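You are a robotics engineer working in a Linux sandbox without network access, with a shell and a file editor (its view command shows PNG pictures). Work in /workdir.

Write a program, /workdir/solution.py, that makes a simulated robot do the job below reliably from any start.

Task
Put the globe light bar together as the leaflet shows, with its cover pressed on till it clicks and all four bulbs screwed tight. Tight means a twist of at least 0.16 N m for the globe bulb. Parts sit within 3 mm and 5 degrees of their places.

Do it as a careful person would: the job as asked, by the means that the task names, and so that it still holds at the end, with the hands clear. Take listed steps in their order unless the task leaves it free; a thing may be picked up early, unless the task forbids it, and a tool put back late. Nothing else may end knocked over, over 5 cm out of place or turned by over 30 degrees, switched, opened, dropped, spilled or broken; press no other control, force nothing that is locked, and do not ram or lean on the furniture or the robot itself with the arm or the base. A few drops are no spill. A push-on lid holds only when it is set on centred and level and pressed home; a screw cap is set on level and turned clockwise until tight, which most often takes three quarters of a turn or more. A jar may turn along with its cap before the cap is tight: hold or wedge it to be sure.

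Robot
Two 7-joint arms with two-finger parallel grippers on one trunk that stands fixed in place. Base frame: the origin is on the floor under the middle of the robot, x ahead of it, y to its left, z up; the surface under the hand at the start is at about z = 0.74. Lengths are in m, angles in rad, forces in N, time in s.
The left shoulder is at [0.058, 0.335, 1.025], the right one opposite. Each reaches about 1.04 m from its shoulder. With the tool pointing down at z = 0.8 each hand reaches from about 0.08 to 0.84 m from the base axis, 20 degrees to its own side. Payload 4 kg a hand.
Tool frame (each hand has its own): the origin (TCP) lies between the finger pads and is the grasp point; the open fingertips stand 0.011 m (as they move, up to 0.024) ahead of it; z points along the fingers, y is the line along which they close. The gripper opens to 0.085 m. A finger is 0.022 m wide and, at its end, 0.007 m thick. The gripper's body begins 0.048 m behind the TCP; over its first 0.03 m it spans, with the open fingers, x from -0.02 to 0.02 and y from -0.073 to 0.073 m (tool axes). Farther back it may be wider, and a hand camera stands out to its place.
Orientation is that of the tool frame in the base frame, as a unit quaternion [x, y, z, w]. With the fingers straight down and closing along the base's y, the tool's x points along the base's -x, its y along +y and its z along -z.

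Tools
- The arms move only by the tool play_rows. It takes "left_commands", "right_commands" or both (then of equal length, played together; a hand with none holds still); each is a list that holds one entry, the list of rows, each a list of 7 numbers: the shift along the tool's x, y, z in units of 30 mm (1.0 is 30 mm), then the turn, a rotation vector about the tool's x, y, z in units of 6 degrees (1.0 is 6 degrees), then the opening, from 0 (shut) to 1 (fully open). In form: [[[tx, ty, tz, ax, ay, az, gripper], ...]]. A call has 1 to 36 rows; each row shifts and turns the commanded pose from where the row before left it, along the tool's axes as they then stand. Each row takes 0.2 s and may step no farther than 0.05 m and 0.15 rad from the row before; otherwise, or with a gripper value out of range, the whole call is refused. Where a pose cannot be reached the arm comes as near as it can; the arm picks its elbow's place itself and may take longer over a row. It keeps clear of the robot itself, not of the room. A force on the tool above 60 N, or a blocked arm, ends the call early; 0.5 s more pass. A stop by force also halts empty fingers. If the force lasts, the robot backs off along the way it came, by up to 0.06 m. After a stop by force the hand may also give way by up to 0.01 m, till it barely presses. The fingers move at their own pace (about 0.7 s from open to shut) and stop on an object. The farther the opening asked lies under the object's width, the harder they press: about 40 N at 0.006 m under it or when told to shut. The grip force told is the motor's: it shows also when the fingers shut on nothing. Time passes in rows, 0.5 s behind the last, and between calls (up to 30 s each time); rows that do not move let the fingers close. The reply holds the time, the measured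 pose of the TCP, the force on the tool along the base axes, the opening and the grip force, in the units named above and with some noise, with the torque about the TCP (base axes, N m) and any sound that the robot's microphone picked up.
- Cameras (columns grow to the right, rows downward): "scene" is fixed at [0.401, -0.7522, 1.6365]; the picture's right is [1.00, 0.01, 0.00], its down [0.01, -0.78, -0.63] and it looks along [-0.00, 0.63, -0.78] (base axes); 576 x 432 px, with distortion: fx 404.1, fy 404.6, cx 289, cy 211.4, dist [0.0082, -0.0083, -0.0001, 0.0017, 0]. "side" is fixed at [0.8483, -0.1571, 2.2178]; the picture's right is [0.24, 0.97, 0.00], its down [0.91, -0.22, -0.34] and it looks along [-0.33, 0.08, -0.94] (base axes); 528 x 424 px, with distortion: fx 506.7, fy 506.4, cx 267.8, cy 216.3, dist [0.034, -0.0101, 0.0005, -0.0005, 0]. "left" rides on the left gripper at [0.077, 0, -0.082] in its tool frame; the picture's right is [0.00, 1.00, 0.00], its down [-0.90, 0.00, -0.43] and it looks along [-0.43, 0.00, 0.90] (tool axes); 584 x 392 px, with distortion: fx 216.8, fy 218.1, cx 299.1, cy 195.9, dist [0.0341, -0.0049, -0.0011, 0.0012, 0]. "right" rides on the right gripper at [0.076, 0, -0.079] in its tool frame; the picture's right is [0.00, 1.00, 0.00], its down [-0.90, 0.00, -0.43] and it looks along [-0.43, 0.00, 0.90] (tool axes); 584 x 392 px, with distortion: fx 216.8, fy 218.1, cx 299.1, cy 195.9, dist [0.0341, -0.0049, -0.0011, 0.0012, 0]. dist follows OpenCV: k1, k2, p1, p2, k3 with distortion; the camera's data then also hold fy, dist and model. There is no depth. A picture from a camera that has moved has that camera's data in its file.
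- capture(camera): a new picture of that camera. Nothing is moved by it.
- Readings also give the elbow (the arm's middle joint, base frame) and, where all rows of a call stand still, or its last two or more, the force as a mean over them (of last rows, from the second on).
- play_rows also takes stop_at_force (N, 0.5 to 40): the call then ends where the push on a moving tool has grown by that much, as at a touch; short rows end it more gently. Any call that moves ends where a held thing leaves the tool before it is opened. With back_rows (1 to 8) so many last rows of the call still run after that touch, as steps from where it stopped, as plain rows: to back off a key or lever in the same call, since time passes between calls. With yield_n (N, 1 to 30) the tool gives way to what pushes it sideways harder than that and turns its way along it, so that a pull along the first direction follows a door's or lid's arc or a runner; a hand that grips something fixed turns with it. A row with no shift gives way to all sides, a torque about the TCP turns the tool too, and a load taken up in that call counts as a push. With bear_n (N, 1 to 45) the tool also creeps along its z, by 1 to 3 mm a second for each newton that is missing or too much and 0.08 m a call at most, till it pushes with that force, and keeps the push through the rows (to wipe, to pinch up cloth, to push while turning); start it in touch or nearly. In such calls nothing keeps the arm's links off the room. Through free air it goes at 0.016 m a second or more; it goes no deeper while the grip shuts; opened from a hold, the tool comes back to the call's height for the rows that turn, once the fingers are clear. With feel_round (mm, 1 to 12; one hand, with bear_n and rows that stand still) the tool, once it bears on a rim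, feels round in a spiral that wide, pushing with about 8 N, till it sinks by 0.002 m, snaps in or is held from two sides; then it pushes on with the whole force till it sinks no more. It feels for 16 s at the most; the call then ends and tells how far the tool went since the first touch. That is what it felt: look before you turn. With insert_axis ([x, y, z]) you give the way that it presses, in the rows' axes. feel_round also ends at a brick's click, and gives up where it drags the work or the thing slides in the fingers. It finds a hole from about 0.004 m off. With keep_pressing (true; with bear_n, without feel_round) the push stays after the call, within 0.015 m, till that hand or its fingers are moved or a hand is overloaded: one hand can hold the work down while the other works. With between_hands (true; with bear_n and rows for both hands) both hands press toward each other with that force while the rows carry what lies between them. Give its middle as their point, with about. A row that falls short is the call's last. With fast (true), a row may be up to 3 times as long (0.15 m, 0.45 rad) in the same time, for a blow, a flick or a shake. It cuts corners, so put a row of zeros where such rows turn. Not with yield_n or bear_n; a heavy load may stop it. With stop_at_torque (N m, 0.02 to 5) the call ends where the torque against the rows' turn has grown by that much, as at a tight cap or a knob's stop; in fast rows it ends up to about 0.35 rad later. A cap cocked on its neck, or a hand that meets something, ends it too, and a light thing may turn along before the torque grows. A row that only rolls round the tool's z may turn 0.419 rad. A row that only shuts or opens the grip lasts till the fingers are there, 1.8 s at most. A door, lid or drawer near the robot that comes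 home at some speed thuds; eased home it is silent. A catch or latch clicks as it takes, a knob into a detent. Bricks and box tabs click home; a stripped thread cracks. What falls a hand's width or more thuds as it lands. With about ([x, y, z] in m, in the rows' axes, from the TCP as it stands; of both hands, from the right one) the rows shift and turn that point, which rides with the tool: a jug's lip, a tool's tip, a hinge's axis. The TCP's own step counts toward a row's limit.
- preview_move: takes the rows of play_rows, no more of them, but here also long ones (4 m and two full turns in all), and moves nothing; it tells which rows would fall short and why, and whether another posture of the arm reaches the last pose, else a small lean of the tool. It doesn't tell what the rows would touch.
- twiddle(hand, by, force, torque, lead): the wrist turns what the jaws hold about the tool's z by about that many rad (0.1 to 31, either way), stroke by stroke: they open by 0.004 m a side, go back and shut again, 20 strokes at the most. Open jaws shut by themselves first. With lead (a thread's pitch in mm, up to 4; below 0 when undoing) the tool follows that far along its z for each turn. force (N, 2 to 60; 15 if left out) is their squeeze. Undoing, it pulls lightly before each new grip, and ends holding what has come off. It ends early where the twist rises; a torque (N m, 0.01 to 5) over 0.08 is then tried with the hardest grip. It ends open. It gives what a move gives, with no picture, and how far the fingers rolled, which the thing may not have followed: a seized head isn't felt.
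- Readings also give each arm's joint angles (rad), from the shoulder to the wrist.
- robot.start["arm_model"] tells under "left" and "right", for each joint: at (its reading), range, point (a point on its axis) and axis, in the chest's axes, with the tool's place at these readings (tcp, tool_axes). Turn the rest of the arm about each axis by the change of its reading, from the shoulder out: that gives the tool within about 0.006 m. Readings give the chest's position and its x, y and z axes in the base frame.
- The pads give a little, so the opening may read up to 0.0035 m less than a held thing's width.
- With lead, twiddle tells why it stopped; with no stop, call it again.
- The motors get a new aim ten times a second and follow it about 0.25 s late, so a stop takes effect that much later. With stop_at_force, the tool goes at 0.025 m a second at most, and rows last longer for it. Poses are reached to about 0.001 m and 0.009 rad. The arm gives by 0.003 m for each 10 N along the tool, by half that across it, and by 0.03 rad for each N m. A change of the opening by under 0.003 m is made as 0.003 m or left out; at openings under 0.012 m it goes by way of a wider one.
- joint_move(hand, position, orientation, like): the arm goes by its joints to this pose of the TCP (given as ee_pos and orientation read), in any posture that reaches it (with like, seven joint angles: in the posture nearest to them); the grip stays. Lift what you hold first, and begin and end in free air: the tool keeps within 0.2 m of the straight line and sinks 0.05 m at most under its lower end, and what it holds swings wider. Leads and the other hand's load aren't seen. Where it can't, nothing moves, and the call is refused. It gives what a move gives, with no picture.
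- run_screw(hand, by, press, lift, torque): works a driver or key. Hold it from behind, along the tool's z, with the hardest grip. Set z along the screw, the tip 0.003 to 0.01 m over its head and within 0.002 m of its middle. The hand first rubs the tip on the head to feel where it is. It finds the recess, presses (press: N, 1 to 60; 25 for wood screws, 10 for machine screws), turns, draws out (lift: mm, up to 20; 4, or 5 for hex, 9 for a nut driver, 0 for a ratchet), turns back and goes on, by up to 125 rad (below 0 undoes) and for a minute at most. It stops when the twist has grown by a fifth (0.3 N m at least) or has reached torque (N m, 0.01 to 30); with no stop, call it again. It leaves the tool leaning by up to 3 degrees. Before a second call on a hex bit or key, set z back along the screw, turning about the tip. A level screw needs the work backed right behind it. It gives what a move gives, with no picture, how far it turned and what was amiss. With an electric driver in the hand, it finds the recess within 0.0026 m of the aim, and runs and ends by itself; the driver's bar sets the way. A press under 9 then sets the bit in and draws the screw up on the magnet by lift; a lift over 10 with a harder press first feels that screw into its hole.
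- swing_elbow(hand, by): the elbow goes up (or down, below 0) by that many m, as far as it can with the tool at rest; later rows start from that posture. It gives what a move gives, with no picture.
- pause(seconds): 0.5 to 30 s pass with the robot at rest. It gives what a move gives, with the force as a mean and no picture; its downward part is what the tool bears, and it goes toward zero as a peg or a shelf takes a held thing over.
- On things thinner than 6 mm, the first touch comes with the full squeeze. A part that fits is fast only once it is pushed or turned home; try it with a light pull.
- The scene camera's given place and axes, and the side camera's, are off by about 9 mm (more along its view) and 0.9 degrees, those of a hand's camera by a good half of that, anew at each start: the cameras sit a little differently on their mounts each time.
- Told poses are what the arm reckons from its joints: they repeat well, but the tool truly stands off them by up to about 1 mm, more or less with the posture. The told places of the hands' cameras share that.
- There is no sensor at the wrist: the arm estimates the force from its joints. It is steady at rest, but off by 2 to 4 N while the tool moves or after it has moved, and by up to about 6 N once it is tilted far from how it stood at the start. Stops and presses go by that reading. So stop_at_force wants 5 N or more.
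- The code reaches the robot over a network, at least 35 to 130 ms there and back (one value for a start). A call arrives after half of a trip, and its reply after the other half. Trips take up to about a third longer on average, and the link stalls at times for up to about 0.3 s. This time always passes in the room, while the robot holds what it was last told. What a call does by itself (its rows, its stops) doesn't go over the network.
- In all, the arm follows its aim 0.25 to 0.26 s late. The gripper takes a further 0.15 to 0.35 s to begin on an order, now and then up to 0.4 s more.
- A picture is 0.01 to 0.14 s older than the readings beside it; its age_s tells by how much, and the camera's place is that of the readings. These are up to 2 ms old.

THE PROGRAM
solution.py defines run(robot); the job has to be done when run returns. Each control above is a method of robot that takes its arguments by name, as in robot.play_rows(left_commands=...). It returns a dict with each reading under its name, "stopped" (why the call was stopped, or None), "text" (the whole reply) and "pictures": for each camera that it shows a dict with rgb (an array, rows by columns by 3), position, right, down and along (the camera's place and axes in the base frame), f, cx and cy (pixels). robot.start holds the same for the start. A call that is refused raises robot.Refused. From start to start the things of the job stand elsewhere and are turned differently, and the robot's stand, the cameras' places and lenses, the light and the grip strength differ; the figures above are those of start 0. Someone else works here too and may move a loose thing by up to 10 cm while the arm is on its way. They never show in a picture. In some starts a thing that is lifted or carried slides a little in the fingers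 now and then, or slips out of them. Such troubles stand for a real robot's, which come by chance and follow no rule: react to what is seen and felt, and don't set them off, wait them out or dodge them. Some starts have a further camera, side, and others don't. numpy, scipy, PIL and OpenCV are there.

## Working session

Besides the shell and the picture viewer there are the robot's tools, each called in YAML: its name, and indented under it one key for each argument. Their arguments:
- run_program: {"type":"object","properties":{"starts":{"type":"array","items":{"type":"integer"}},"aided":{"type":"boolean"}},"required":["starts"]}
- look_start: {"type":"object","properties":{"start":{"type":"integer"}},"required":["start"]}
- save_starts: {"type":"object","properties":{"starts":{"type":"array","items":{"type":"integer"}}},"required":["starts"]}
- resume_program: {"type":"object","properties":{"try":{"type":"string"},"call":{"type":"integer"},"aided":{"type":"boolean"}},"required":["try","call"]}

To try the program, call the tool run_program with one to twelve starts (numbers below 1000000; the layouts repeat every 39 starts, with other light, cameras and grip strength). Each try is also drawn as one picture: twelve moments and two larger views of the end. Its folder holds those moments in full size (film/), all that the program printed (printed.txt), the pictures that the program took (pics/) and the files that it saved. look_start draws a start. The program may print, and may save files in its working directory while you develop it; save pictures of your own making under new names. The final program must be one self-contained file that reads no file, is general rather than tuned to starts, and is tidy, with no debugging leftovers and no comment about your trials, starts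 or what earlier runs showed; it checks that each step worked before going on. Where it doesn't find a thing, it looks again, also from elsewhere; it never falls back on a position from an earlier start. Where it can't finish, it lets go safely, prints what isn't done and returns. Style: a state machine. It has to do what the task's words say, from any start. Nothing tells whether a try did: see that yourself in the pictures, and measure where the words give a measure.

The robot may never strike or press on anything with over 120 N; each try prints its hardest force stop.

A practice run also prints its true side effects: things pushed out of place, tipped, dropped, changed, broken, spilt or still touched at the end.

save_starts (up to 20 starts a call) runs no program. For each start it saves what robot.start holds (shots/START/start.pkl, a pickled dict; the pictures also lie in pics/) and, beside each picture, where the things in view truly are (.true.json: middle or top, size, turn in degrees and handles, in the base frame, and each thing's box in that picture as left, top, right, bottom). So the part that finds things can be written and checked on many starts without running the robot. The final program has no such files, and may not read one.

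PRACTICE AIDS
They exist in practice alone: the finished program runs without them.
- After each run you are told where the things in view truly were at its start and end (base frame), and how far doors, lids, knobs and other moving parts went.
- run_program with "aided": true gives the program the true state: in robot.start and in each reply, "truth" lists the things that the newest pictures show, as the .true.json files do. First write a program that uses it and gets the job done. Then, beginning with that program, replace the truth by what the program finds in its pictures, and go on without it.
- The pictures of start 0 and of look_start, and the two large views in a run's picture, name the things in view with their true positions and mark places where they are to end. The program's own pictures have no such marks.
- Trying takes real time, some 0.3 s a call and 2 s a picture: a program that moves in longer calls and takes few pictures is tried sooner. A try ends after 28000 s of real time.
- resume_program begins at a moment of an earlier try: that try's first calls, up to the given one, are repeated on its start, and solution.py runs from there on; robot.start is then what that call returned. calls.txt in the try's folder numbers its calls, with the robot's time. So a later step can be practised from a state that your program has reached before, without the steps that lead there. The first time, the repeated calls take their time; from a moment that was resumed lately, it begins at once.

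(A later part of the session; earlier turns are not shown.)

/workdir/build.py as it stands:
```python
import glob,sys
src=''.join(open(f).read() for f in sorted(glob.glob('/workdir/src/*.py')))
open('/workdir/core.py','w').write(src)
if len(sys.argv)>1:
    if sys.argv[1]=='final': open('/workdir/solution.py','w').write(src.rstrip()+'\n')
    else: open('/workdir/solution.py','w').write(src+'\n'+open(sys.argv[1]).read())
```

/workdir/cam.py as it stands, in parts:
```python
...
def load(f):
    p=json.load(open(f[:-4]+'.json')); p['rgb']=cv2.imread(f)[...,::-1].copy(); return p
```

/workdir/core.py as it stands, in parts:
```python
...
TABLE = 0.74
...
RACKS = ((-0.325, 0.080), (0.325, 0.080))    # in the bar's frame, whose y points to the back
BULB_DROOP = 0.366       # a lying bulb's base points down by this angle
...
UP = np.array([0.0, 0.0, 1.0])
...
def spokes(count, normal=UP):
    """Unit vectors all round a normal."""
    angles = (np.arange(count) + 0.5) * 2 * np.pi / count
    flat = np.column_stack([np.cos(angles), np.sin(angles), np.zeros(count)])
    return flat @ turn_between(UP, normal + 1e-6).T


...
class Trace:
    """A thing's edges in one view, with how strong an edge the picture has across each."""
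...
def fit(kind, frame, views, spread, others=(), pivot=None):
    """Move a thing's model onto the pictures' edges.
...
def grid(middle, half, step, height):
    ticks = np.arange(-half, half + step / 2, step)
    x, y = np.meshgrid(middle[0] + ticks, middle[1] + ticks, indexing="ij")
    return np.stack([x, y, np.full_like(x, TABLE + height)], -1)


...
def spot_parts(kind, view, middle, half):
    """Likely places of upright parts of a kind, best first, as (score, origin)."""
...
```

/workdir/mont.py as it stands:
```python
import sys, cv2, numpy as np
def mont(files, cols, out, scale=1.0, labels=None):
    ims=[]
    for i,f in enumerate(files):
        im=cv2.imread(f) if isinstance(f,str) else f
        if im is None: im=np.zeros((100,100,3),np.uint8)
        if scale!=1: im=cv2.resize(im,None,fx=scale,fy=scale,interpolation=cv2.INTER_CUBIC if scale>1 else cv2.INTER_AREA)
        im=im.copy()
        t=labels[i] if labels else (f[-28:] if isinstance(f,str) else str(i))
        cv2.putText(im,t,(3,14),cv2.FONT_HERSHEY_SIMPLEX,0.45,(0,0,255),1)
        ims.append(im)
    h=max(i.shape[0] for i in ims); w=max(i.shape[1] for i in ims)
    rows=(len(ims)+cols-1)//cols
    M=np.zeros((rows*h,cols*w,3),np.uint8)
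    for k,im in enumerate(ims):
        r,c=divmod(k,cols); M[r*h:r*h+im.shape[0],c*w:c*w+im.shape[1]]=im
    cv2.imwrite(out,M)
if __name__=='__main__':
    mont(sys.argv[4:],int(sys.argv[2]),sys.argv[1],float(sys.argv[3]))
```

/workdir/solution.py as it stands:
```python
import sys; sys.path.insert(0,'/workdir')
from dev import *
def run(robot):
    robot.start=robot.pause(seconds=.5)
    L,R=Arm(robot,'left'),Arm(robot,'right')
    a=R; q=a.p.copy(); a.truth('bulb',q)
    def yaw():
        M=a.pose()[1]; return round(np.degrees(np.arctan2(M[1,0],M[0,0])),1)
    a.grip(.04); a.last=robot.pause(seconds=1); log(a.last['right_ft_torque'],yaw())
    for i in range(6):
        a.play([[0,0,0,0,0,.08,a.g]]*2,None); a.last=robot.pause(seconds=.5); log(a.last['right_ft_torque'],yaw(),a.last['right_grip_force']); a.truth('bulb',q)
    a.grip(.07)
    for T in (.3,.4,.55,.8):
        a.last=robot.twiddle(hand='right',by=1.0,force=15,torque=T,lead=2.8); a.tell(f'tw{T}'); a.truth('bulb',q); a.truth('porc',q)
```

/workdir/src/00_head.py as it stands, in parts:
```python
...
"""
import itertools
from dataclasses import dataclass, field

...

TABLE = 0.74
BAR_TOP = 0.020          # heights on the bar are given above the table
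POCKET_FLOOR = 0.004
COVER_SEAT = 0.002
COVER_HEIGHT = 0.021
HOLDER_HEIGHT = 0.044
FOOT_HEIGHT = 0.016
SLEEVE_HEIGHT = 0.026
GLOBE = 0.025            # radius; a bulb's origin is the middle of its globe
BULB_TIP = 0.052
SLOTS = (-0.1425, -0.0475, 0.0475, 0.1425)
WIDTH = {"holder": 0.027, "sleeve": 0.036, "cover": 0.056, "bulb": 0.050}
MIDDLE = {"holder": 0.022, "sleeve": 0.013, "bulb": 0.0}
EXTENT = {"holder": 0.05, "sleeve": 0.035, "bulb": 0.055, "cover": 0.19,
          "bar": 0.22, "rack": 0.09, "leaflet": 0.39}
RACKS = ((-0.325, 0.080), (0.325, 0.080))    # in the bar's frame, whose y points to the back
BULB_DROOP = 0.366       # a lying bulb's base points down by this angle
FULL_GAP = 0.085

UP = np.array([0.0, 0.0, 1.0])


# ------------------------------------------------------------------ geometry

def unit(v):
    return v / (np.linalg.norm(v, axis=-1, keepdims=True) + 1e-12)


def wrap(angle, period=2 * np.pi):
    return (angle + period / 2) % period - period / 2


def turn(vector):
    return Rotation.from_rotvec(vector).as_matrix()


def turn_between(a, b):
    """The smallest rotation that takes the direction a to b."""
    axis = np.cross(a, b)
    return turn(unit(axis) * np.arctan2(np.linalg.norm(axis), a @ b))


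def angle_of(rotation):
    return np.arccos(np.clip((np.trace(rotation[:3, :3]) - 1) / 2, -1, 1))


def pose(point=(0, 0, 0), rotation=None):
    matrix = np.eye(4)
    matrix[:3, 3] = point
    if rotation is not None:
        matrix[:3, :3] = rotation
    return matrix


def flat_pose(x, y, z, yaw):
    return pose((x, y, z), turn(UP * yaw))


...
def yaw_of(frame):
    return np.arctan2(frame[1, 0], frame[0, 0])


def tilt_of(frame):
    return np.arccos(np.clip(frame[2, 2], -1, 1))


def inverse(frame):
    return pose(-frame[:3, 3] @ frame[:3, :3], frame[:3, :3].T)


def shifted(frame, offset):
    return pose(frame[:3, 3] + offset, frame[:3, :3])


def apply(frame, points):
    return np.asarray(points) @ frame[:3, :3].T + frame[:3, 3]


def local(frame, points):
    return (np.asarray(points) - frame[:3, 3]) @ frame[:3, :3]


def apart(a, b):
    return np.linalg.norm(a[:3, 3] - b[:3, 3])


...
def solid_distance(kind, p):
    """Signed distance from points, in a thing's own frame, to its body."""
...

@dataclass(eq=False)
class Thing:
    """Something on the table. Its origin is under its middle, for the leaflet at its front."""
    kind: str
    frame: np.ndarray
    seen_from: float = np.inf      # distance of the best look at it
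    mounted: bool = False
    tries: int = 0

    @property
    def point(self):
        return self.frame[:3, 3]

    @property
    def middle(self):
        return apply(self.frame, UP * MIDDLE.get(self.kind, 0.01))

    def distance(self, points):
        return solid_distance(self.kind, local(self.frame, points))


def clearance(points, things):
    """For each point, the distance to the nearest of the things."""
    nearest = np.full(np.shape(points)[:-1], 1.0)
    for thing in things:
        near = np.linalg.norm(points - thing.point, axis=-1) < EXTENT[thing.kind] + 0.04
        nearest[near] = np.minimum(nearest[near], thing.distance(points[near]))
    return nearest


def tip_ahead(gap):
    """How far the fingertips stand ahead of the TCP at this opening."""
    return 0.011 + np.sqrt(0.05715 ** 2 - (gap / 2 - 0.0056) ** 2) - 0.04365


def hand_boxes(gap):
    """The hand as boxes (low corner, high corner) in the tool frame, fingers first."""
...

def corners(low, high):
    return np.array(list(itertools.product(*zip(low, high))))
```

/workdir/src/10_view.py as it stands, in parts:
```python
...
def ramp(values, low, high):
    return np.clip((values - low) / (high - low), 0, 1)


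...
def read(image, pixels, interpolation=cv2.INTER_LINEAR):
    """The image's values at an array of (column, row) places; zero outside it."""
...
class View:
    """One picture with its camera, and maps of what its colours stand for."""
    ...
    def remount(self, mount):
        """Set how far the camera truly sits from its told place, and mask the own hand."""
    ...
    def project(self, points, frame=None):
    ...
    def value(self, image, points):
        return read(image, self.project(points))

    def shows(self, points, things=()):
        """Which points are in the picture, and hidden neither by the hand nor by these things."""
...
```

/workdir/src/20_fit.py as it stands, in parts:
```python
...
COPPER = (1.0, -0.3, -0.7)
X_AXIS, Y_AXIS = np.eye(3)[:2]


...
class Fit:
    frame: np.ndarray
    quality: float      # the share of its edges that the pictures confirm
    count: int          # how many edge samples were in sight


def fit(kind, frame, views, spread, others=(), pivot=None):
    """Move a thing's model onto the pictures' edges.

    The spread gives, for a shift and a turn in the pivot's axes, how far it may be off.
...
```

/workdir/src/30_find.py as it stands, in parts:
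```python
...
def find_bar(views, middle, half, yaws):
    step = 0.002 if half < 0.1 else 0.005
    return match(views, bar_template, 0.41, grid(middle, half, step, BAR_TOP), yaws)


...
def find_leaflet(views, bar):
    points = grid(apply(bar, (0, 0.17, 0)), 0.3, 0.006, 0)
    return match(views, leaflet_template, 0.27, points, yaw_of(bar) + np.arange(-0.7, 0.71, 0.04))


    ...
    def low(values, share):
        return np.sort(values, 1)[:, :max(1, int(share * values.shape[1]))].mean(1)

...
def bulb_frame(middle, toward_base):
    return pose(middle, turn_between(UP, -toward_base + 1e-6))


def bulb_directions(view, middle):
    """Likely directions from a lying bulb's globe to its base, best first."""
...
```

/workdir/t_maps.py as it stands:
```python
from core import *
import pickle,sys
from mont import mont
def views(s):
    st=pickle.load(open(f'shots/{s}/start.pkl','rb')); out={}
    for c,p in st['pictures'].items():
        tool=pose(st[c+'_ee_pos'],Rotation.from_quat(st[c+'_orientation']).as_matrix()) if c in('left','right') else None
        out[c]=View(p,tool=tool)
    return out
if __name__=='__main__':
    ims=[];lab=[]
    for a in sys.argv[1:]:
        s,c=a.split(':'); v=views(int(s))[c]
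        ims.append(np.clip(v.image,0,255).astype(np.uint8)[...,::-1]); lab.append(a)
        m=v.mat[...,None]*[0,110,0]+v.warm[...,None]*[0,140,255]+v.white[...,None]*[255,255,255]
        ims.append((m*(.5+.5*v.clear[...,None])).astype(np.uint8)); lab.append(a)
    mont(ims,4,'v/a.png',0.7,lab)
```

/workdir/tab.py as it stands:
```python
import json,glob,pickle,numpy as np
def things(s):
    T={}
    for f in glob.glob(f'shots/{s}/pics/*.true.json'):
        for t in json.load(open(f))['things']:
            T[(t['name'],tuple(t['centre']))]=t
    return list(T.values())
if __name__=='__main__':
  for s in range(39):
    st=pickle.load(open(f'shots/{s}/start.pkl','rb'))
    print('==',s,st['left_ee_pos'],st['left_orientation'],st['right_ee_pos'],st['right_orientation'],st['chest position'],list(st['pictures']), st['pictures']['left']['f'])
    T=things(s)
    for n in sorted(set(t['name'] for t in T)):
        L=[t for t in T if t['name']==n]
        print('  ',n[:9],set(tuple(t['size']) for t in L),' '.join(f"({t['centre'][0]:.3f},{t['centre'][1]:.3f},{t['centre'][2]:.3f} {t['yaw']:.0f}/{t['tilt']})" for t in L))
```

```bash
cd /workdir && cat > t_parts.py <<'E'
from t_maps import *
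from tab import things
import time,collections
B=pickle.load(open('bars.pkl','rb'))
NAME={'holder':'lampholder','sleeve':'sleeve','bulb':'globe bulb'}
tp=collections.defaultdict(list);fp=collections.defaultdict(list);miss=collections.defaultdict(list);crops=[];lab=[]
def crop(v,p,l):
    q=v.project(p).round().astype(int); im=cv2.copyMakeBorder(np.clip(v.image,0,255).astype(np.uint8)[...,::-1],30,30,30,30,0)[q[1]:q[1]+60,q[0]:q[0]+60]
    crops.append(cv2.resize(im,(120,120),interpolation=cv2.INTER_CUBIC)); lab.append(l)
t0=time.time()
for s in range(39):
    V=views(s); F,K,L=B[s]; T=things(s)
    fixed=[Thing('bar',F),Thing('cover',K),Thing('leaflet',L)]+[Thing('rack',F@pose((*r,0))) for r in RACKS]
    for c in('left','right'):
        v=V[c]
        for kind in NAME:
            tr=[np.array(t['centre']) for t in T if NAME[kind] in t['name']]
            found=[(sc,p) for sc,p in spot_parts(kind,v,v.eye+v.frame[:3,2]*.3,.45) if np.linalg.norm(p-v.eye)<.6 and abs(local(F,p)[0])<.66 and -.2<local(F,p)[1]<.3]
            found=[(sc,p) for sc,p in found if clearance(np.array([[p[0],p[1],.755]]),fixed)[0]>0.004 and v.shows(np.array([[p[0],p[1],.775]]),fixed[2:3])[0]]
            for sc,p in found:
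                if min([np.linalg.norm(p[:2]-t[:2]) for t in tr]+[9])<(.035 if kind=='bulb' else .025): tp[kind].append(sc)
                else: fp[kind].append(round(float(sc),2)); sc>.4 and crop(v,p+(0,0,{'holder':.044,'sleeve':.026,'bulb':0}[kind]),f'F{kind[0]}{s} {sc:.2f}')
            for t in tr:
                if np.linalg.norm(t-v.eye)<.55 and v.shows(t+.035*spokes(8),fixed[2:3]).all() and min([np.linalg.norm(p[:2]-t[:2]) for sc,p in found if sc>.4]+[9])>.035:
                    miss[kind].append((s,c[0])); crop(v,t,f'M{kind[0]}{s}')
print((time.time()-t0)/78)
for k in NAME: print(k,len(tp[k]),np.percentile(tp[k],[2,10,50]).round(2),'fp',len(fp[k]),sorted(fp[k])[::-1][:15],'miss',len(miss[k]))
mont(crops[:84],14,'v/a.png',1,lab)
E
python3 t_parts.py
```

```text
0.38213303150274813
holder 160 [1. 1. 1.] fp 92 [1.0, 0.99, 0.96, 0.94, 0.94, 0.9, 0.9, 0.88, 0.88, 0.88, 0.86, 0.86, 0.85, 0.85, 0.84] miss 2
sleeve 161 [0.55 0.95 1.13] fp 4 [0.4, 0.34, 0.33, 0.32] miss 4
bulb 174 [0.84 0.94 0.97] fp 38 [0.95, 0.8, 0.78, 0.78, 0.76, 0.76, 0.75, 0.75, 0.75, 0.74, 0.73, 0.73, 0.73, 0.72, 0.71] miss 0
```

View /workdir/v/a.png

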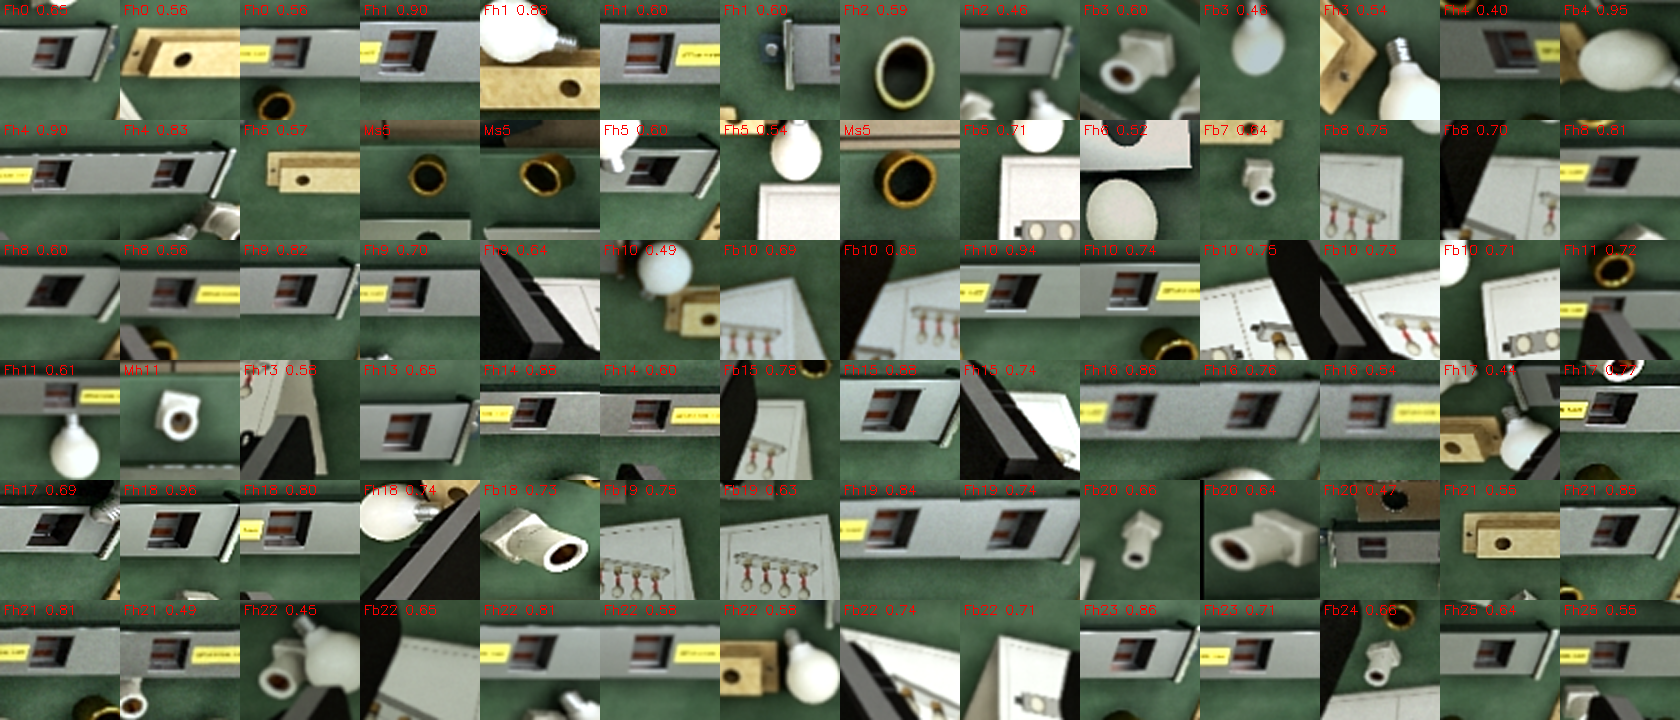

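```bash
cd /workdir && cat >> src/30_find.py <<'E'
def measure(kind, origin, views, others):
    """Fit a part that stands, or a bulb that lies, near this origin."""
    if kind == "holder":
        fits = [fit(kind, flat_pose(*origin, yaw), views, (0.002, 0.002, 0, 0, 0, 0.15), others)
                for yaw in np.arange(4) * np.pi / 8]
    elif kind == "sleeve":
        fits = [fit(kind, pose(origin), views, (0.002, 0.002, 0, 0, 0, 0), others)]
    else:
        fits = []
        for way in bulb_directions(views[-1], origin):
            level = unit(way * (1, 1, 0))
            lying = level * np.cos(BULB_DROOP) - UP * np.sin(BULB_DROOP)
            propped = clearance(origin + 0.048 * lying[None], others)[0] < 0.002
            droop = 0.12 * propped
            fits.append(fit(kind, bulb_frame(origin, way if propped else lying), views,
                            (0.002, 0.002, 0, 0, droop, 0.08), others,
                            flat_pose(*origin, np.arctan2(way[1], way[0]))))
    return max(fits, key=lambda found: found.quality)


E
python3 build.py
cat > t_parts.py <<'E'
from t_maps import *
from tab import things
import time,collections
B=pickle.load(open('bars.pkl','rb'))
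NAME={'holder':'lampholder','sleeve':'sleeve','bulb':'globe bulb'}
tp=collections.defaultdict(list);fp=collections.defaultdict(list);err=collections.defaultdict(list);crops=[];lab=[]
def crop(v,kind,f,l):
    im=cv2.resize(np.clip(v.image,0,255).astype(np.uint8)[...,::-1],None,fx=2.5,fy=2.5,interpolation=cv2.INTER_CUBIC)
    for q in Trace(kind,f,v,(),3).pixels: im[tuple(np.round((q+.5)*2.5-.5).astype(int)[::-1])]=(0,0,255)
    q=(v.project(Thing(kind,f).middle)*2.5).round().astype(int); im=cv2.copyMakeBorder(im,70,70,70,70,0)[q[1]:q[1]+140,q[0]:q[0]+140]
    crops.append(im); lab.append(l)
t0=time.time()
for s in range(0,39,1):
    V=views(s); F,K,L=B[s]; T=things(s)
    for c in('left','right'):
        v=V[c]; F=find_bar([v],B[s][0][:3,3],.03,yaw_of(B[s][0])+np.array([-.02,0,.02]))[0]
        fixed=[Thing('bar',F),Thing('cover',K),Thing('leaflet',L)]+[Thing('rack',F@pose((*r,0))) for r in RACKS]
        for kind in NAME:
            tr=[t for t in T if NAME[kind] in t['name']]
            found=[(sc,p) for sc,p in spot_parts(kind,v,v.eye+v.frame[:3,2]*.3,.45) if np.linalg.norm(p-v.eye)<.55 and abs(local(F,p)[0])<.66 and -.25<local(F,p)[1]<.3]
            found=[(sc,p) for sc,p in found if clearance(np.array([[p[0],p[1],.742]]),fixed)[0]>0.004 and v.shows(np.array([[p[0],p[1],.775]]),fixed[2:3])[0]]
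            for sc,p in found:
                f=measure(kind,p,[v],fixed)
                t=min(tr,key=lambda t:np.linalg.norm(p[:2]-t['centre'][:2]))
                if np.linalg.norm(p[:2]-t['centre'][:2])<(.035 if kind=='bulb' else .025):
                    tp[kind].append((f.quality,sc))
                    e=wrap(np.degrees(yaw_of(f.frame))-t['yaw'],90) if kind=='holder' else wrap(np.degrees(np.arctan2(-f.frame[1,2],-f.frame[0,2]))-t['yaw'],360) if kind=='bulb' else 0
                    err[kind].append(abs(e))
                    if abs(e)>8 or f.quality<.5: crop(v,kind,f.frame,f'T{kind[0]}{s} {f.quality:.2f} {e:.0f}')
                else:
                    fp[kind].append((round(float(f.quality),2),round(float(sc),2)))
                    if f.quality>.45: crop(v,kind,f.frame,f'F{kind[0]}{s} {f.quality:.2f}')
print((time.time()-t0)/78)
for k in NAME: print(k,len(tp[k]),np.percentile(tp[k],[2,10,50],axis=0).T.round(2).tolist(),'fp',len(fp[k]),sorted(fp[k])[::-1][:8],'err',np.percentile(err[k],[50,90,98]).round(1))
mont(crops[:60],12,'v/a.png',1,lab)
E
python3 t_parts.py
```

```text
0.6196610591350458
holder 139 [[0.6, 0.68, 0.79], [1.0, 1.0, 1.0]] fp 21 [(0.45, 0.31), (0.43, 0.47), (0.41, 0.99), (0.32, 0.71), (0.32, 0.61), (0.32, 0.49), (0.31, 0.44), (0.3, 0.58)] err [2.  5.2 8.3]
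sleeve 146 [[0.42, 0.65, 0.8], [0.53, 0.96, 1.14]] fp 9 [(0.23, 0.32), (0.2, 0.33), (0.16, 0.4), (0.11, 0.35), (0.1, 0.33), (0.07, 0.31), (0.07, 0.31), (0.06, 0.3)] err [0. 0. 0.]
bulb 153 [[0.51, 0.65, 0.8], [0.85, 0.94, 0.97]] fp 35 [(0.45, 0.78), (0.42, 0.6), (0.39, 0.75), (0.37, 0.64), (0.35, 0.7), (0.33, 0.73), (0.31, 0.7), (0.28, 0.68)] err [  4.5 124.6 162.4]
```

View /workdir/v/a.png

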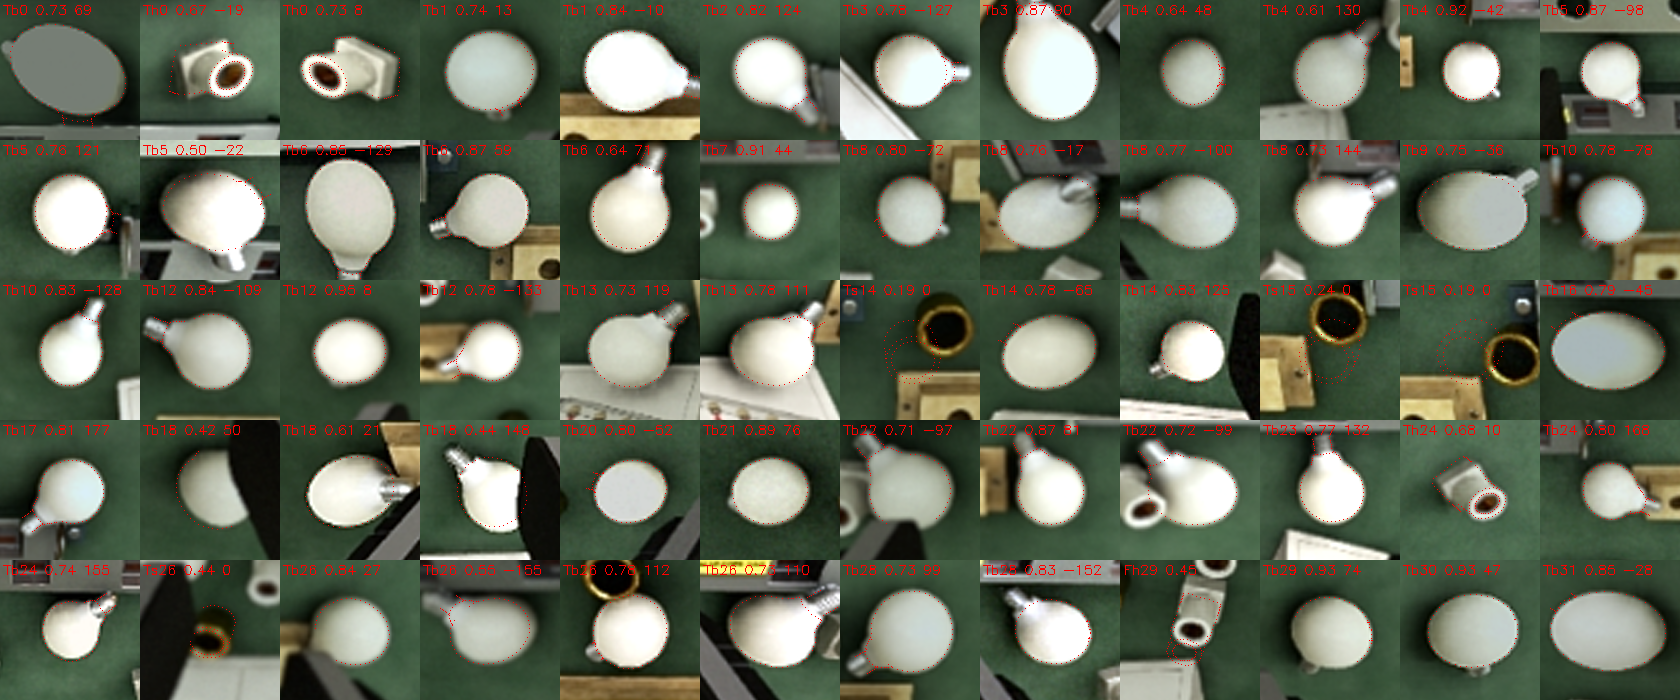

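```bash
cd /workdir && python3 - <<'E'
from t_maps import *
from tab import things
B=pickle.load(open('bars.pkl','rb'))
st=pickle.load(open('shots/0/start.pkl','rb')); print([k for k in st]); 
for h in('left','right'):
    m=st['arm_model'][h]; print({k:v for k,v in m.items() if k!='joints'}); print([(j['range'],j['axis']) for j in m['joints']][4:], [j['range'] for j in m['joints']][:4])
U=[];E=[]
for s in range(39):
    F=B[s][0]
    U+=[local(F,t['centre'])[:2] for t in things(s) if any(w in t['name'] for w in('lampholder','sleeve','globe bulb'))]
    V=views(s); g=grid((0,0),1.0,.01,0); P=apply(F,g-(0,0,TABLE))
    m=sum(v.value(v.mat*v.clear,P)>.9 for v in V.values())>0
    m=cv2.morphologyEx(m.astype(np.uint8),cv2.MORPH_OPEN,np.ones((3,3)))
    n,l,stats,_=cv2.connectedComponentsWithStats(m); k=1+stats[1:,4].argmax(); q=g[l==k]
    E.append([*np.percentile(q[:,0],[.3,99.7]),*np.percentile(q[:,1],[.3,99.7])])
U=np.array(U); print(np.sort(U[:,0])[[0,1,2,5,-6,-3,-2,-1]].round(3),np.sort(U[:,1])[[0,1,2,5,-6,-3,-2,-1]].round(3))
print(np.percentile(E,[0,10,50,90,100],axis=0).round(2))
J=np.array([[*pickle.load(open(f'shots/{s}/start.pkl','rb'))[h+'_ee_pos'],pickle.load(open(f'shots/{s}/start.pkl','rb'))[h+'_joint angles'][6]] for s in range(39) for h in('left','right')])
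print(J[::2].min(0),J[::2].max(0),J[1::2].min(0),J[1::2].max(0))
E
grep -h "allow\|fall short\|preview" runs/*/printed.txt runs/*/log.txt 2>/dev/null | cut -c1-420 | head -6
```

```text
['stopped', 'text', 'time', 'left_ee_pos', 'left_orientation', 'left_wrist_force', 'left_ft_torque', 'left_finger_gap', 'left_grip_force', 'left_joint angles', 'left_elbow', 'right_ee_pos', 'right_orientation', 'right_wrist_force', 'right_ft_torque', 'right_finger_gap', 'right_grip_force', 'right_joint angles', 'right_elbow', 'chest position', 'chest axes', 'pictures', 'arm_model']
{'at': [-0.32097, 0.42761, -0.81455, 1.43396, 0.31015, 1.41232, 2.64417], 'range': [[-3.05433, 3.05433], [-2.19911, 2.19911], [-3.05433, 3.05433], [0.03491, 2.53073], [-3.05433, 3.05433], [-2.04204, 2.04204], [-3.05433, 3.05433]], 'point': [[0.06, 0.33, -0.1284], [0.0583, 0.3351, 0.0], [0.1391, 0.3687, 0.1914], [0.2192, 0.3907, 0.3848], [0.3975, 0.2871, 0.3538], [0.4894, 0.2371, 0.3371], [0.4893, 0.2369, 0.1697]], 'axis': [[0.0, 0.0, -1.0], [-0.3155, 0.9489, 0.0], [0.3935, 0.1309, 0.91], [0.4116, 0.86, -0.3017], [0.868, -0.4708, -0.1578], [0.4768, 0.879, -0.0002], [-0.0001, -0.0002, -1.0]], 'slides': [False, False, False, False, False, False, False], 'tcp': [0.4893, 0.2369, 0.0276], 'tool_axes': [[-1.0, -0.0005, 0.0001], [-0.0005, 1.0, -0.0002], [-0.0001, -0.0002, -1.0]]}
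left joints allow a turn about the tool's z of: [1.047, -6.283]
chest axes: [[1.0, 0.0, 0.0], [0.0, 1.0, 0.0], [0.0, 0.0, 1.0]] ['stopped', 'text', 'time', 'left_ee_pos', 'left_orientation', 'left_wrist_force', 'left_ft_torque', 'left_finger_gap', 'left_grip_force', 'left_joint angles', 'left_elbow', 'right_ee_pos', 'right_orientation', 'right_wrist_force', 'right_ft_torque', 'right_finger_gap', 'right_grip_force', 'right_joint angles', 'right_elbow', "left joints allow a turn ab
right hand would fall short: row 10, 11, 12, 13 (row 10: joint 4 at its end (1 is at the shoulder); short by 0.039 m and 0.0 rad; no clear posture reaches the last pose from here)Traceback (most recent call last):
  File "<stdin>", line 6, in <module>
KeyError: 'joints'
```

```bash
cd /workdir && python3 - <<'E'
from t_maps import *
from tab import things
B=pickle.load(open('bars.pkl','rb'))
st=pickle.load(open('shots/0/start.pkl','rb')); print(st['arm_model']['right']['axis'][6])
U=[];E=[]
for s in range(39):
    F=B[s][0]
    U+=[local(F,t['centre'])[:2] for t in things(s) if any(w in t['name'] for w in('lampholder','sleeve','globe bulb'))]
    V=views(s); g=grid((0,0),1.0,.01,0); P=apply(F,g-(0,0,TABLE))
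    m=sum(v.value(v.mat*v.clear,P)>.9 for v in V.values())>0
    m=cv2.morphologyEx(m.astype(np.uint8),cv2.MORPH_OPEN,np.ones((3,3)))
    n,l,stats,_=cv2.connectedComponentsWithStats(m); k=1+stats[1:,4].argmax(); q=g[l==k]
    E.append([*np.percentile(q[:,0],[.3,99.7]),*np.percentile(q[:,1],[.3,99.7])])
U=np.array(U); print(np.sort(U[:,0])[[0,1,2,5,-6,-3,-2,-1]].round(3),np.sort(U[:,1])[[0,1,2,5,-6,-3,-2,-1]].round(3))
print(np.percentile(E,[0,10,50,90,100],axis=0).round(2))
J=np.array([[*pickle.load(open(f'shots/{s}/start.pkl','rb'))[h+'_ee_pos'],pickle.load(open(f'shots/{s}/start.pkl','rb'))[h+'_joint angles'][6]] for s in range(39) for h in('left','right')])
print(J[::2].min(0),J[::2].max(0),J[1::2].min(0),J[1::2].max(0))
E
grep -h -i "preview\|reach\|fall" runs/*/printed.txt runs/*/log.txt 2>/dev/null | cut -c1-300 | head -8; grep -n "preview" runs/*/solution.py | head -3
```

```text
[0.0003, 0.0, 1.0]
[-0.513 -0.512 -0.501 -0.495  0.481  0.487  0.496  0.504] [-0.214 -0.208 -0.201 -0.196  0.266  0.274  0.279  0.29 ]
[[-0.77  0.68 -0.25  0.47]
 [-0.71  0.68 -0.23  0.48]
 [-0.7   0.7  -0.22  0.49]
 [-0.69  0.72 -0.22  0.51]
 [-0.68  0.75 -0.22  0.52]]
[ 0.375  -0.03    0.9819 -2.752 ] [0.5651 0.5161 1.0838 2.777 ] [ 0.3745 -0.5732  0.9884 -2.712 ] [ 0.527  -0.0256  1.091   2.632 ]
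right hand would fall short: row 10, 11, 12, 13 (row 10: joint 4 at its end (1 is at the shoulder); short by 0.039 m and 0.0 rad; no clear posture reaches the last pose from here)
runs/004_start0/solution.py:20:    print(robot.preview_move(right_commands=[d.rows('right',[0.9,-0.2,0.95],down(0,0.0))])['text'])
```

```bash
cd /workdir && python3 - <<'E'
s=open('src/00_head.py').read()
a=s.index('TABLE = 0.74'); b=s.index('# ------------------------------------------------------------------ geometry')
s=s[:a]+'''TABLE = 0.74
BAR_TOP = 0.020
COVER_HEIGHT = 0.021
HOLDER_HEIGHT = 0.044
FOOT_HEIGHT = 0.016
SLEEVE_HEIGHT = 0.026
GLOBE = 0.025            # radius
BULB_TIP = 0.052         # from the middle of the globe
BULB_DROOP = 0.366       # a lying bulb's base points down by this angle
THREAD_DEPTH = 0.008
SLOTS = (-0.1425, -0.0475, 0.0475, 0.1425)      # along the bar's x
RACKS = ((-0.325, 0.080), (0.325, 0.080))       # the bar's y points to the back
EXTENT = {"holder": 0.05, "sleeve": 0.035, "bulb": 0.055, "cover": 0.19,
          "bar": 0.22, "rack": 0.09, "leaflet": 0.39}
FULL_GAP = 0.085


@dataclass(frozen=True)
class Kind:
    count: int
    width: float        # between the pads
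    grip: float         # height above its origin at which the pads' middle holds it
    behind: float       # how far the TCP stays behind that point
    seat: float         # height of its origin above the table, once it is in place
    entry: float        # how far above that it can first touch
    turns: int          # in how many turns about its axis it fits


KINDS = {               # in the leaflet's order
    "holder": Kind(count=4, width=0.027, grip=0.034, behind=0.011, seat=0.004, entry=0.016, turns=4),
    "cover": Kind(count=1, width=0.056, grip=0.016, behind=0.010, seat=0.002, entry=0.027, turns=2),
    "sleeve": Kind(count=4, width=0.036, grip=0.019, behind=0.013, seat=0.023, entry=0.025, turns=24),
    "bulb": Kind(count=4, width=0.050, grip=0.0, behind=0.007, seat=0.0885, entry=0.012, turns=24)}

X_AXIS, Y_AXIS, UP = np.eye(3)


'''+s[b:]
a=s.index('@dataclass(eq=False)\nclass Thing'); b=s.index('def clearance')
s=s[:a]+'''@dataclass(eq=False)
class Thing:
    """Its origin is under its middle; for a bulb in its globe, for the leaflet at its front."""
    kind: str
    frame: np.ndarray
    seen_from: float = np.inf       # distance of the best look at it
    slot: int = None                # where it is mounted
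    tight: bool = False
    failures: int = 0

    @property
    def point(self):
        return self.frame[:3, 3]

    @property
    def middle(self):
        return apply(self.frame, UP * {"holder": 0.022, "bulb": 0.0}.get(self.kind, 0.013))

    def distance(self, points):
        return solid_distance(self.kind, local(self.frame, points))


'''+s[b:]
s=s.replace('''def shifted(frame, offset):
    return pose(frame[:3, 3] + offset, frame[:3, :3])
''','''def shifted(frame, offset):
    return pose(frame[:3, 3] + offset, frame[:3, :3])


def raised(frame, height):
    return shifted(frame, UP * height)
''')
s=s.replace('''def corners(low, high):
    return np.array(list(itertools.product(*zip(low, high))))
''','''def corners(low, high):
    return np.array(list(itertools.product(*zip(low, high))))


def skin(low, high, spacing):
    """Points all over the faces of a box."""
    ticks = [np.linspace(a, b, int(np.ceil((b - a) / spacing)) + 1) for a, b in zip(low, high)]
    points = np.array(list(itertools.product(*ticks)))
    return points[((points == low) | (points == high)).any(1)]


@functools.lru_cache(maxsize=None)
def hand_skin(gap):
    """Points on the hand, and the room that each wants beyond what the fingertips need."""
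    spacings = (0.008,) * 2 + (0.012,) * 2 + (0.02,) * 2 + (0.03,) * 2 + (0.04,) * 5
    parts = [skin(*box, spacing) for box, spacing in zip(hand_boxes(gap), spacings)]
    margins = [np.full(len(part), 0.25 * (spacing - 0.008)) for part, spacing in zip(parts, spacings)]
    return np.vstack(parts), np.concatenate(margins)


@functools.lru_cache(maxsize=None)
def part_skin(kind):
    """Points on a part, in its own frame."""
    half = (0.186, 0.028) if kind == "cover" else (0.028, 0.028)
    points = np.mgrid[-half[0]:half[0]:2j * half[0] / 0.004 + 1j,
                      -half[1]:half[1]:15j, -0.052:0.046:0.004].reshape(3, -1).T
    points = points[np.abs(solid_distance(kind, points) + 0.001) < 0.002]
    return points[::max(1, len(points) // 300) | 1]
''')
s=s.replace('import itertools\nfrom dataclasses import dataclass, field','import functools\nimport itertools\nfrom dataclasses import dataclass')
open('src/00_head.py','w').write(s)
s=open('src/20_fit.py').read()
s=s.replace('X_AXIS, Y_AXIS = np.eye(3)[:2]\n','')
s=s.replace('''    count: int          # how many edge samples were in sight
''','''    count: int          # how many edge samples were in sight

    @property
    def evidence(self):
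        return (self.quality - 0.35) * self.count
''')
open('src/20_fit.py','w').write(s)
s=open('src/30_find.py').read()
s=s.replace("key=lambda found: found.quality","key=lambda found: found.evidence")
open('src/30_find.py','w').write(s)
E
cat > src/40_table.py <<'E'
# ----------------------------------------------------------------- the table

class Table:
    """What is known to be on the table, and where the room round it is free."""
    CELL, HALF = 0.01, 0.9

    def __init__(self, bar, leaflet):
        self.bar, self.leaflet = Thing("bar", bar), Thing("leaflet", leaflet)
        self.parts = []
        self.axes = bar
        self.cells = grid((0, 0), self.HALF, self.CELL, -TABLE)
        self.bare = np.zeros(self.cells.shape[:2], bool)

    def fixtures(self):
        racks = [Thing("rack", self.bar.frame @ pose((*rack, 0))) for rack in RACKS]
        return [self.bar, self.leaflet, *racks]

    def things(self, *but):
        return [thing for thing in self.fixtures() + self.parts if thing not in but]

    def loose(self, kind=None):
        return [part for part in self.parts if part.slot is None and kind in (None, part.kind)]

    def mounted(self, kind):
        return [part for part in self.parts if part.slot is not None and part.kind == kind]

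    def open_slots(self, kind):
        taken = [part.slot for part in self.mounted(kind)]
        return [slot for slot in range(KINDS[kind].count) if slot not in taken]

    def seat(self, kind, slot):
        return self.bar.frame @ pose((0 if kind == "cover" else SLOTS[slot], 0, KINDS[kind].seat))

    def map_mat(self, view):
        """Note where the mat is bare. Its rim counts as a wall, the rest at the back as clutter."""
        self.bare |= view.value(view.mat * view.clear, apply(self.axes, self.cells)) > 0.9
        wide = cv2.morphologyEx(self.bare.astype(np.uint8), cv2.MORPH_OPEN, np.ones((3, 3)))
        count, labels, stats, _ = cv2.connectedComponentsWithStats(wide)
        if count > 1:
            mat = self.cells[labels == 1 + stats[1:, cv2.CC_STAT_AREA].argmax()]
            self.low, self.high = np.percentile(mat[:, :2], (0.3, 99.7), axis=0)
        known = clearance(apply(self.axes, self.cells + UP * 0.002), self.things()) < 0.03
        clutter = ~self.bare & ~known & (self.cells[..., 1] > 0.2)
        clutter = cv2.morphologyEx(clutter.astype(np.uint8), cv2.MORPH_OPEN, np.ones((4, 4)))
        self.to_clutter = self.CELL * (cv2.distanceTransform(1 - clutter, cv2.DIST_L2, 5) - 0.5)

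    def on_mat(self, points, margin=0.0):
        flat = local(self.axes, points)[..., :2]
        return ((flat > self.low + margin) & (flat < self.high - margin)).all(-1)

    def room(self, points, things):
        """For each point, the distance to the table top, the walls, the clutter and these things."""
        u, v, z = np.moveaxis(local(self.axes, points), -1, 0)
        i, j = (np.clip(np.round((w + self.HALF) / self.CELL), 0, len(self.cells) - 1).astype(int)
                for w in (u, v))
        back = self.high[1] - np.where(z > 0.4, 0.18, 0.02)
        return np.minimum.reduce([z, u - self.low[0], self.high[0] - u, back - v,
                                  np.maximum(self.to_clutter[i, j], z - 0.14),
                                  clearance(points, things)])

    def hand_room(self, tools, gap, things):
        points, margins = hand_skin(round(gap, 3))
        return (self.room(np.stack([apply(tool, points) for tool in tools]), things) - margins).min()

    def scan(self, view, held=None):
        """Bring the loose holders, sleeves and bulbs in line with a hand camera's picture."""
        self.map_mat(view)
        small = [part for part in self.loose() if part.kind != "cover" and part is not held]
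        fixed = self.things(*small)
        ahead = view.eye + view.frame[:3, 2] * (view.eye[2] - TABLE)
        found = []
        for kind in ("bulb", "holder", "sleeve"):
            for score, origin in spot_parts(kind, view, ahead, min(0.4, 1.4 * (view.eye[2] - TABLE))):
                part = Thing(kind, pose(origin), np.linalg.norm(origin - view.eye))
                foot = np.array([[*origin[:2], TABLE + 0.002]])
                if (part.seen_from < 0.5 and self.on_mat(origin, -0.02) and score > 0.4
                        and clearance(foot, fixed)[0] > 0.008 and view.shows(part.middle[None], fixed)[0]):
                    others = fixed + [p for p in small if np.linalg.norm(p.middle - part.middle) > 0.03]
                    measured = measure(kind, origin, [view], others)
                    if measured.quality > 0.5 and measured.count > 30:
                        part.frame = measured.frame
                        found.append((measured.quality, part))
        fresh = []
        for _, part in sorted(found, key=lambda item: -item[0]):
            if all(np.linalg.norm(part.middle - other.middle) > 0.028 for other in fresh):
                fresh.append(part)
        confirmed = [self.merge(part, small) for part in fresh]
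        for part in small:
            middle = part.middle + 0.006 * spokes(6)
            if (part not in confirmed and part in self.parts
                    and np.linalg.norm(part.middle - view.eye) < 0.45
                    and view.shows(middle, self.things(part)).all()
                    and view.value(view.mat, middle).mean() > 0.8):
                self.parts.remove(part)
        return confirmed

    def merge(self, part, known):
        """Enter a part that was just seen; a closer look counts for more than an earlier one."""
        for old in known:
            distance = np.linalg.norm(old.middle - part.middle)
            if distance < 0.025 and old in self.parts:
                if part.seen_from < 1.2 * old.seen_from or (distance > 0.008 and old.kind == part.kind):
                    old.kind, old.frame, old.seen_from = part.kind, part.frame, part.seen_from
                return old
        self.parts.append(part)
        return part

    def find_cover(self, views, near, half):
        """Enter the cover, if these pictures show it within that distance of a point."""
        self.parts = [part for part in self.parts if part not in self.loose("cover")]
        frame, score = find_cover(views, near, half)
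        found = fit("cover", frame, views, (0.003, 0.003, 0, 0, 0, 0.012), self.things())
        if score < 0.55 or found.quality < 0.45 or self.bar.distance(found.frame[:3, 3]) < 0.01:
            return None
        cover = Thing("cover", found.frame)
        self.parts = [part for part in self.parts
                      if part.slot is not None or cover.distance(part.middle) > 0.005] + [cover]
        return cover


E
cat > src/50_arm.py <<'E'
# ------------------------------------------------------------------ the arms

FINGERS_DOWN = np.diag([1.0, -1.0, -1.0])
WRIST, FOREARM, UPPER_ARM = 0.3095, 0.314, 0.42
HOVER = 0.08            # the hand looks from this far above a grip or a seat


class Hindered(Exception):
    """A move did not end where it was meant to."""


def aimed(point, direction, facing):
    """The tool at a point, along a direction, with its camera side toward the azimuth facing."""
    return pose(point, turn_between(-UP, direction) @ turn(UP * facing) @ FINGERS_DOWN)


def facing_of(tools):
    x, z = tools[..., :3, 0], tools[..., :3, 2]
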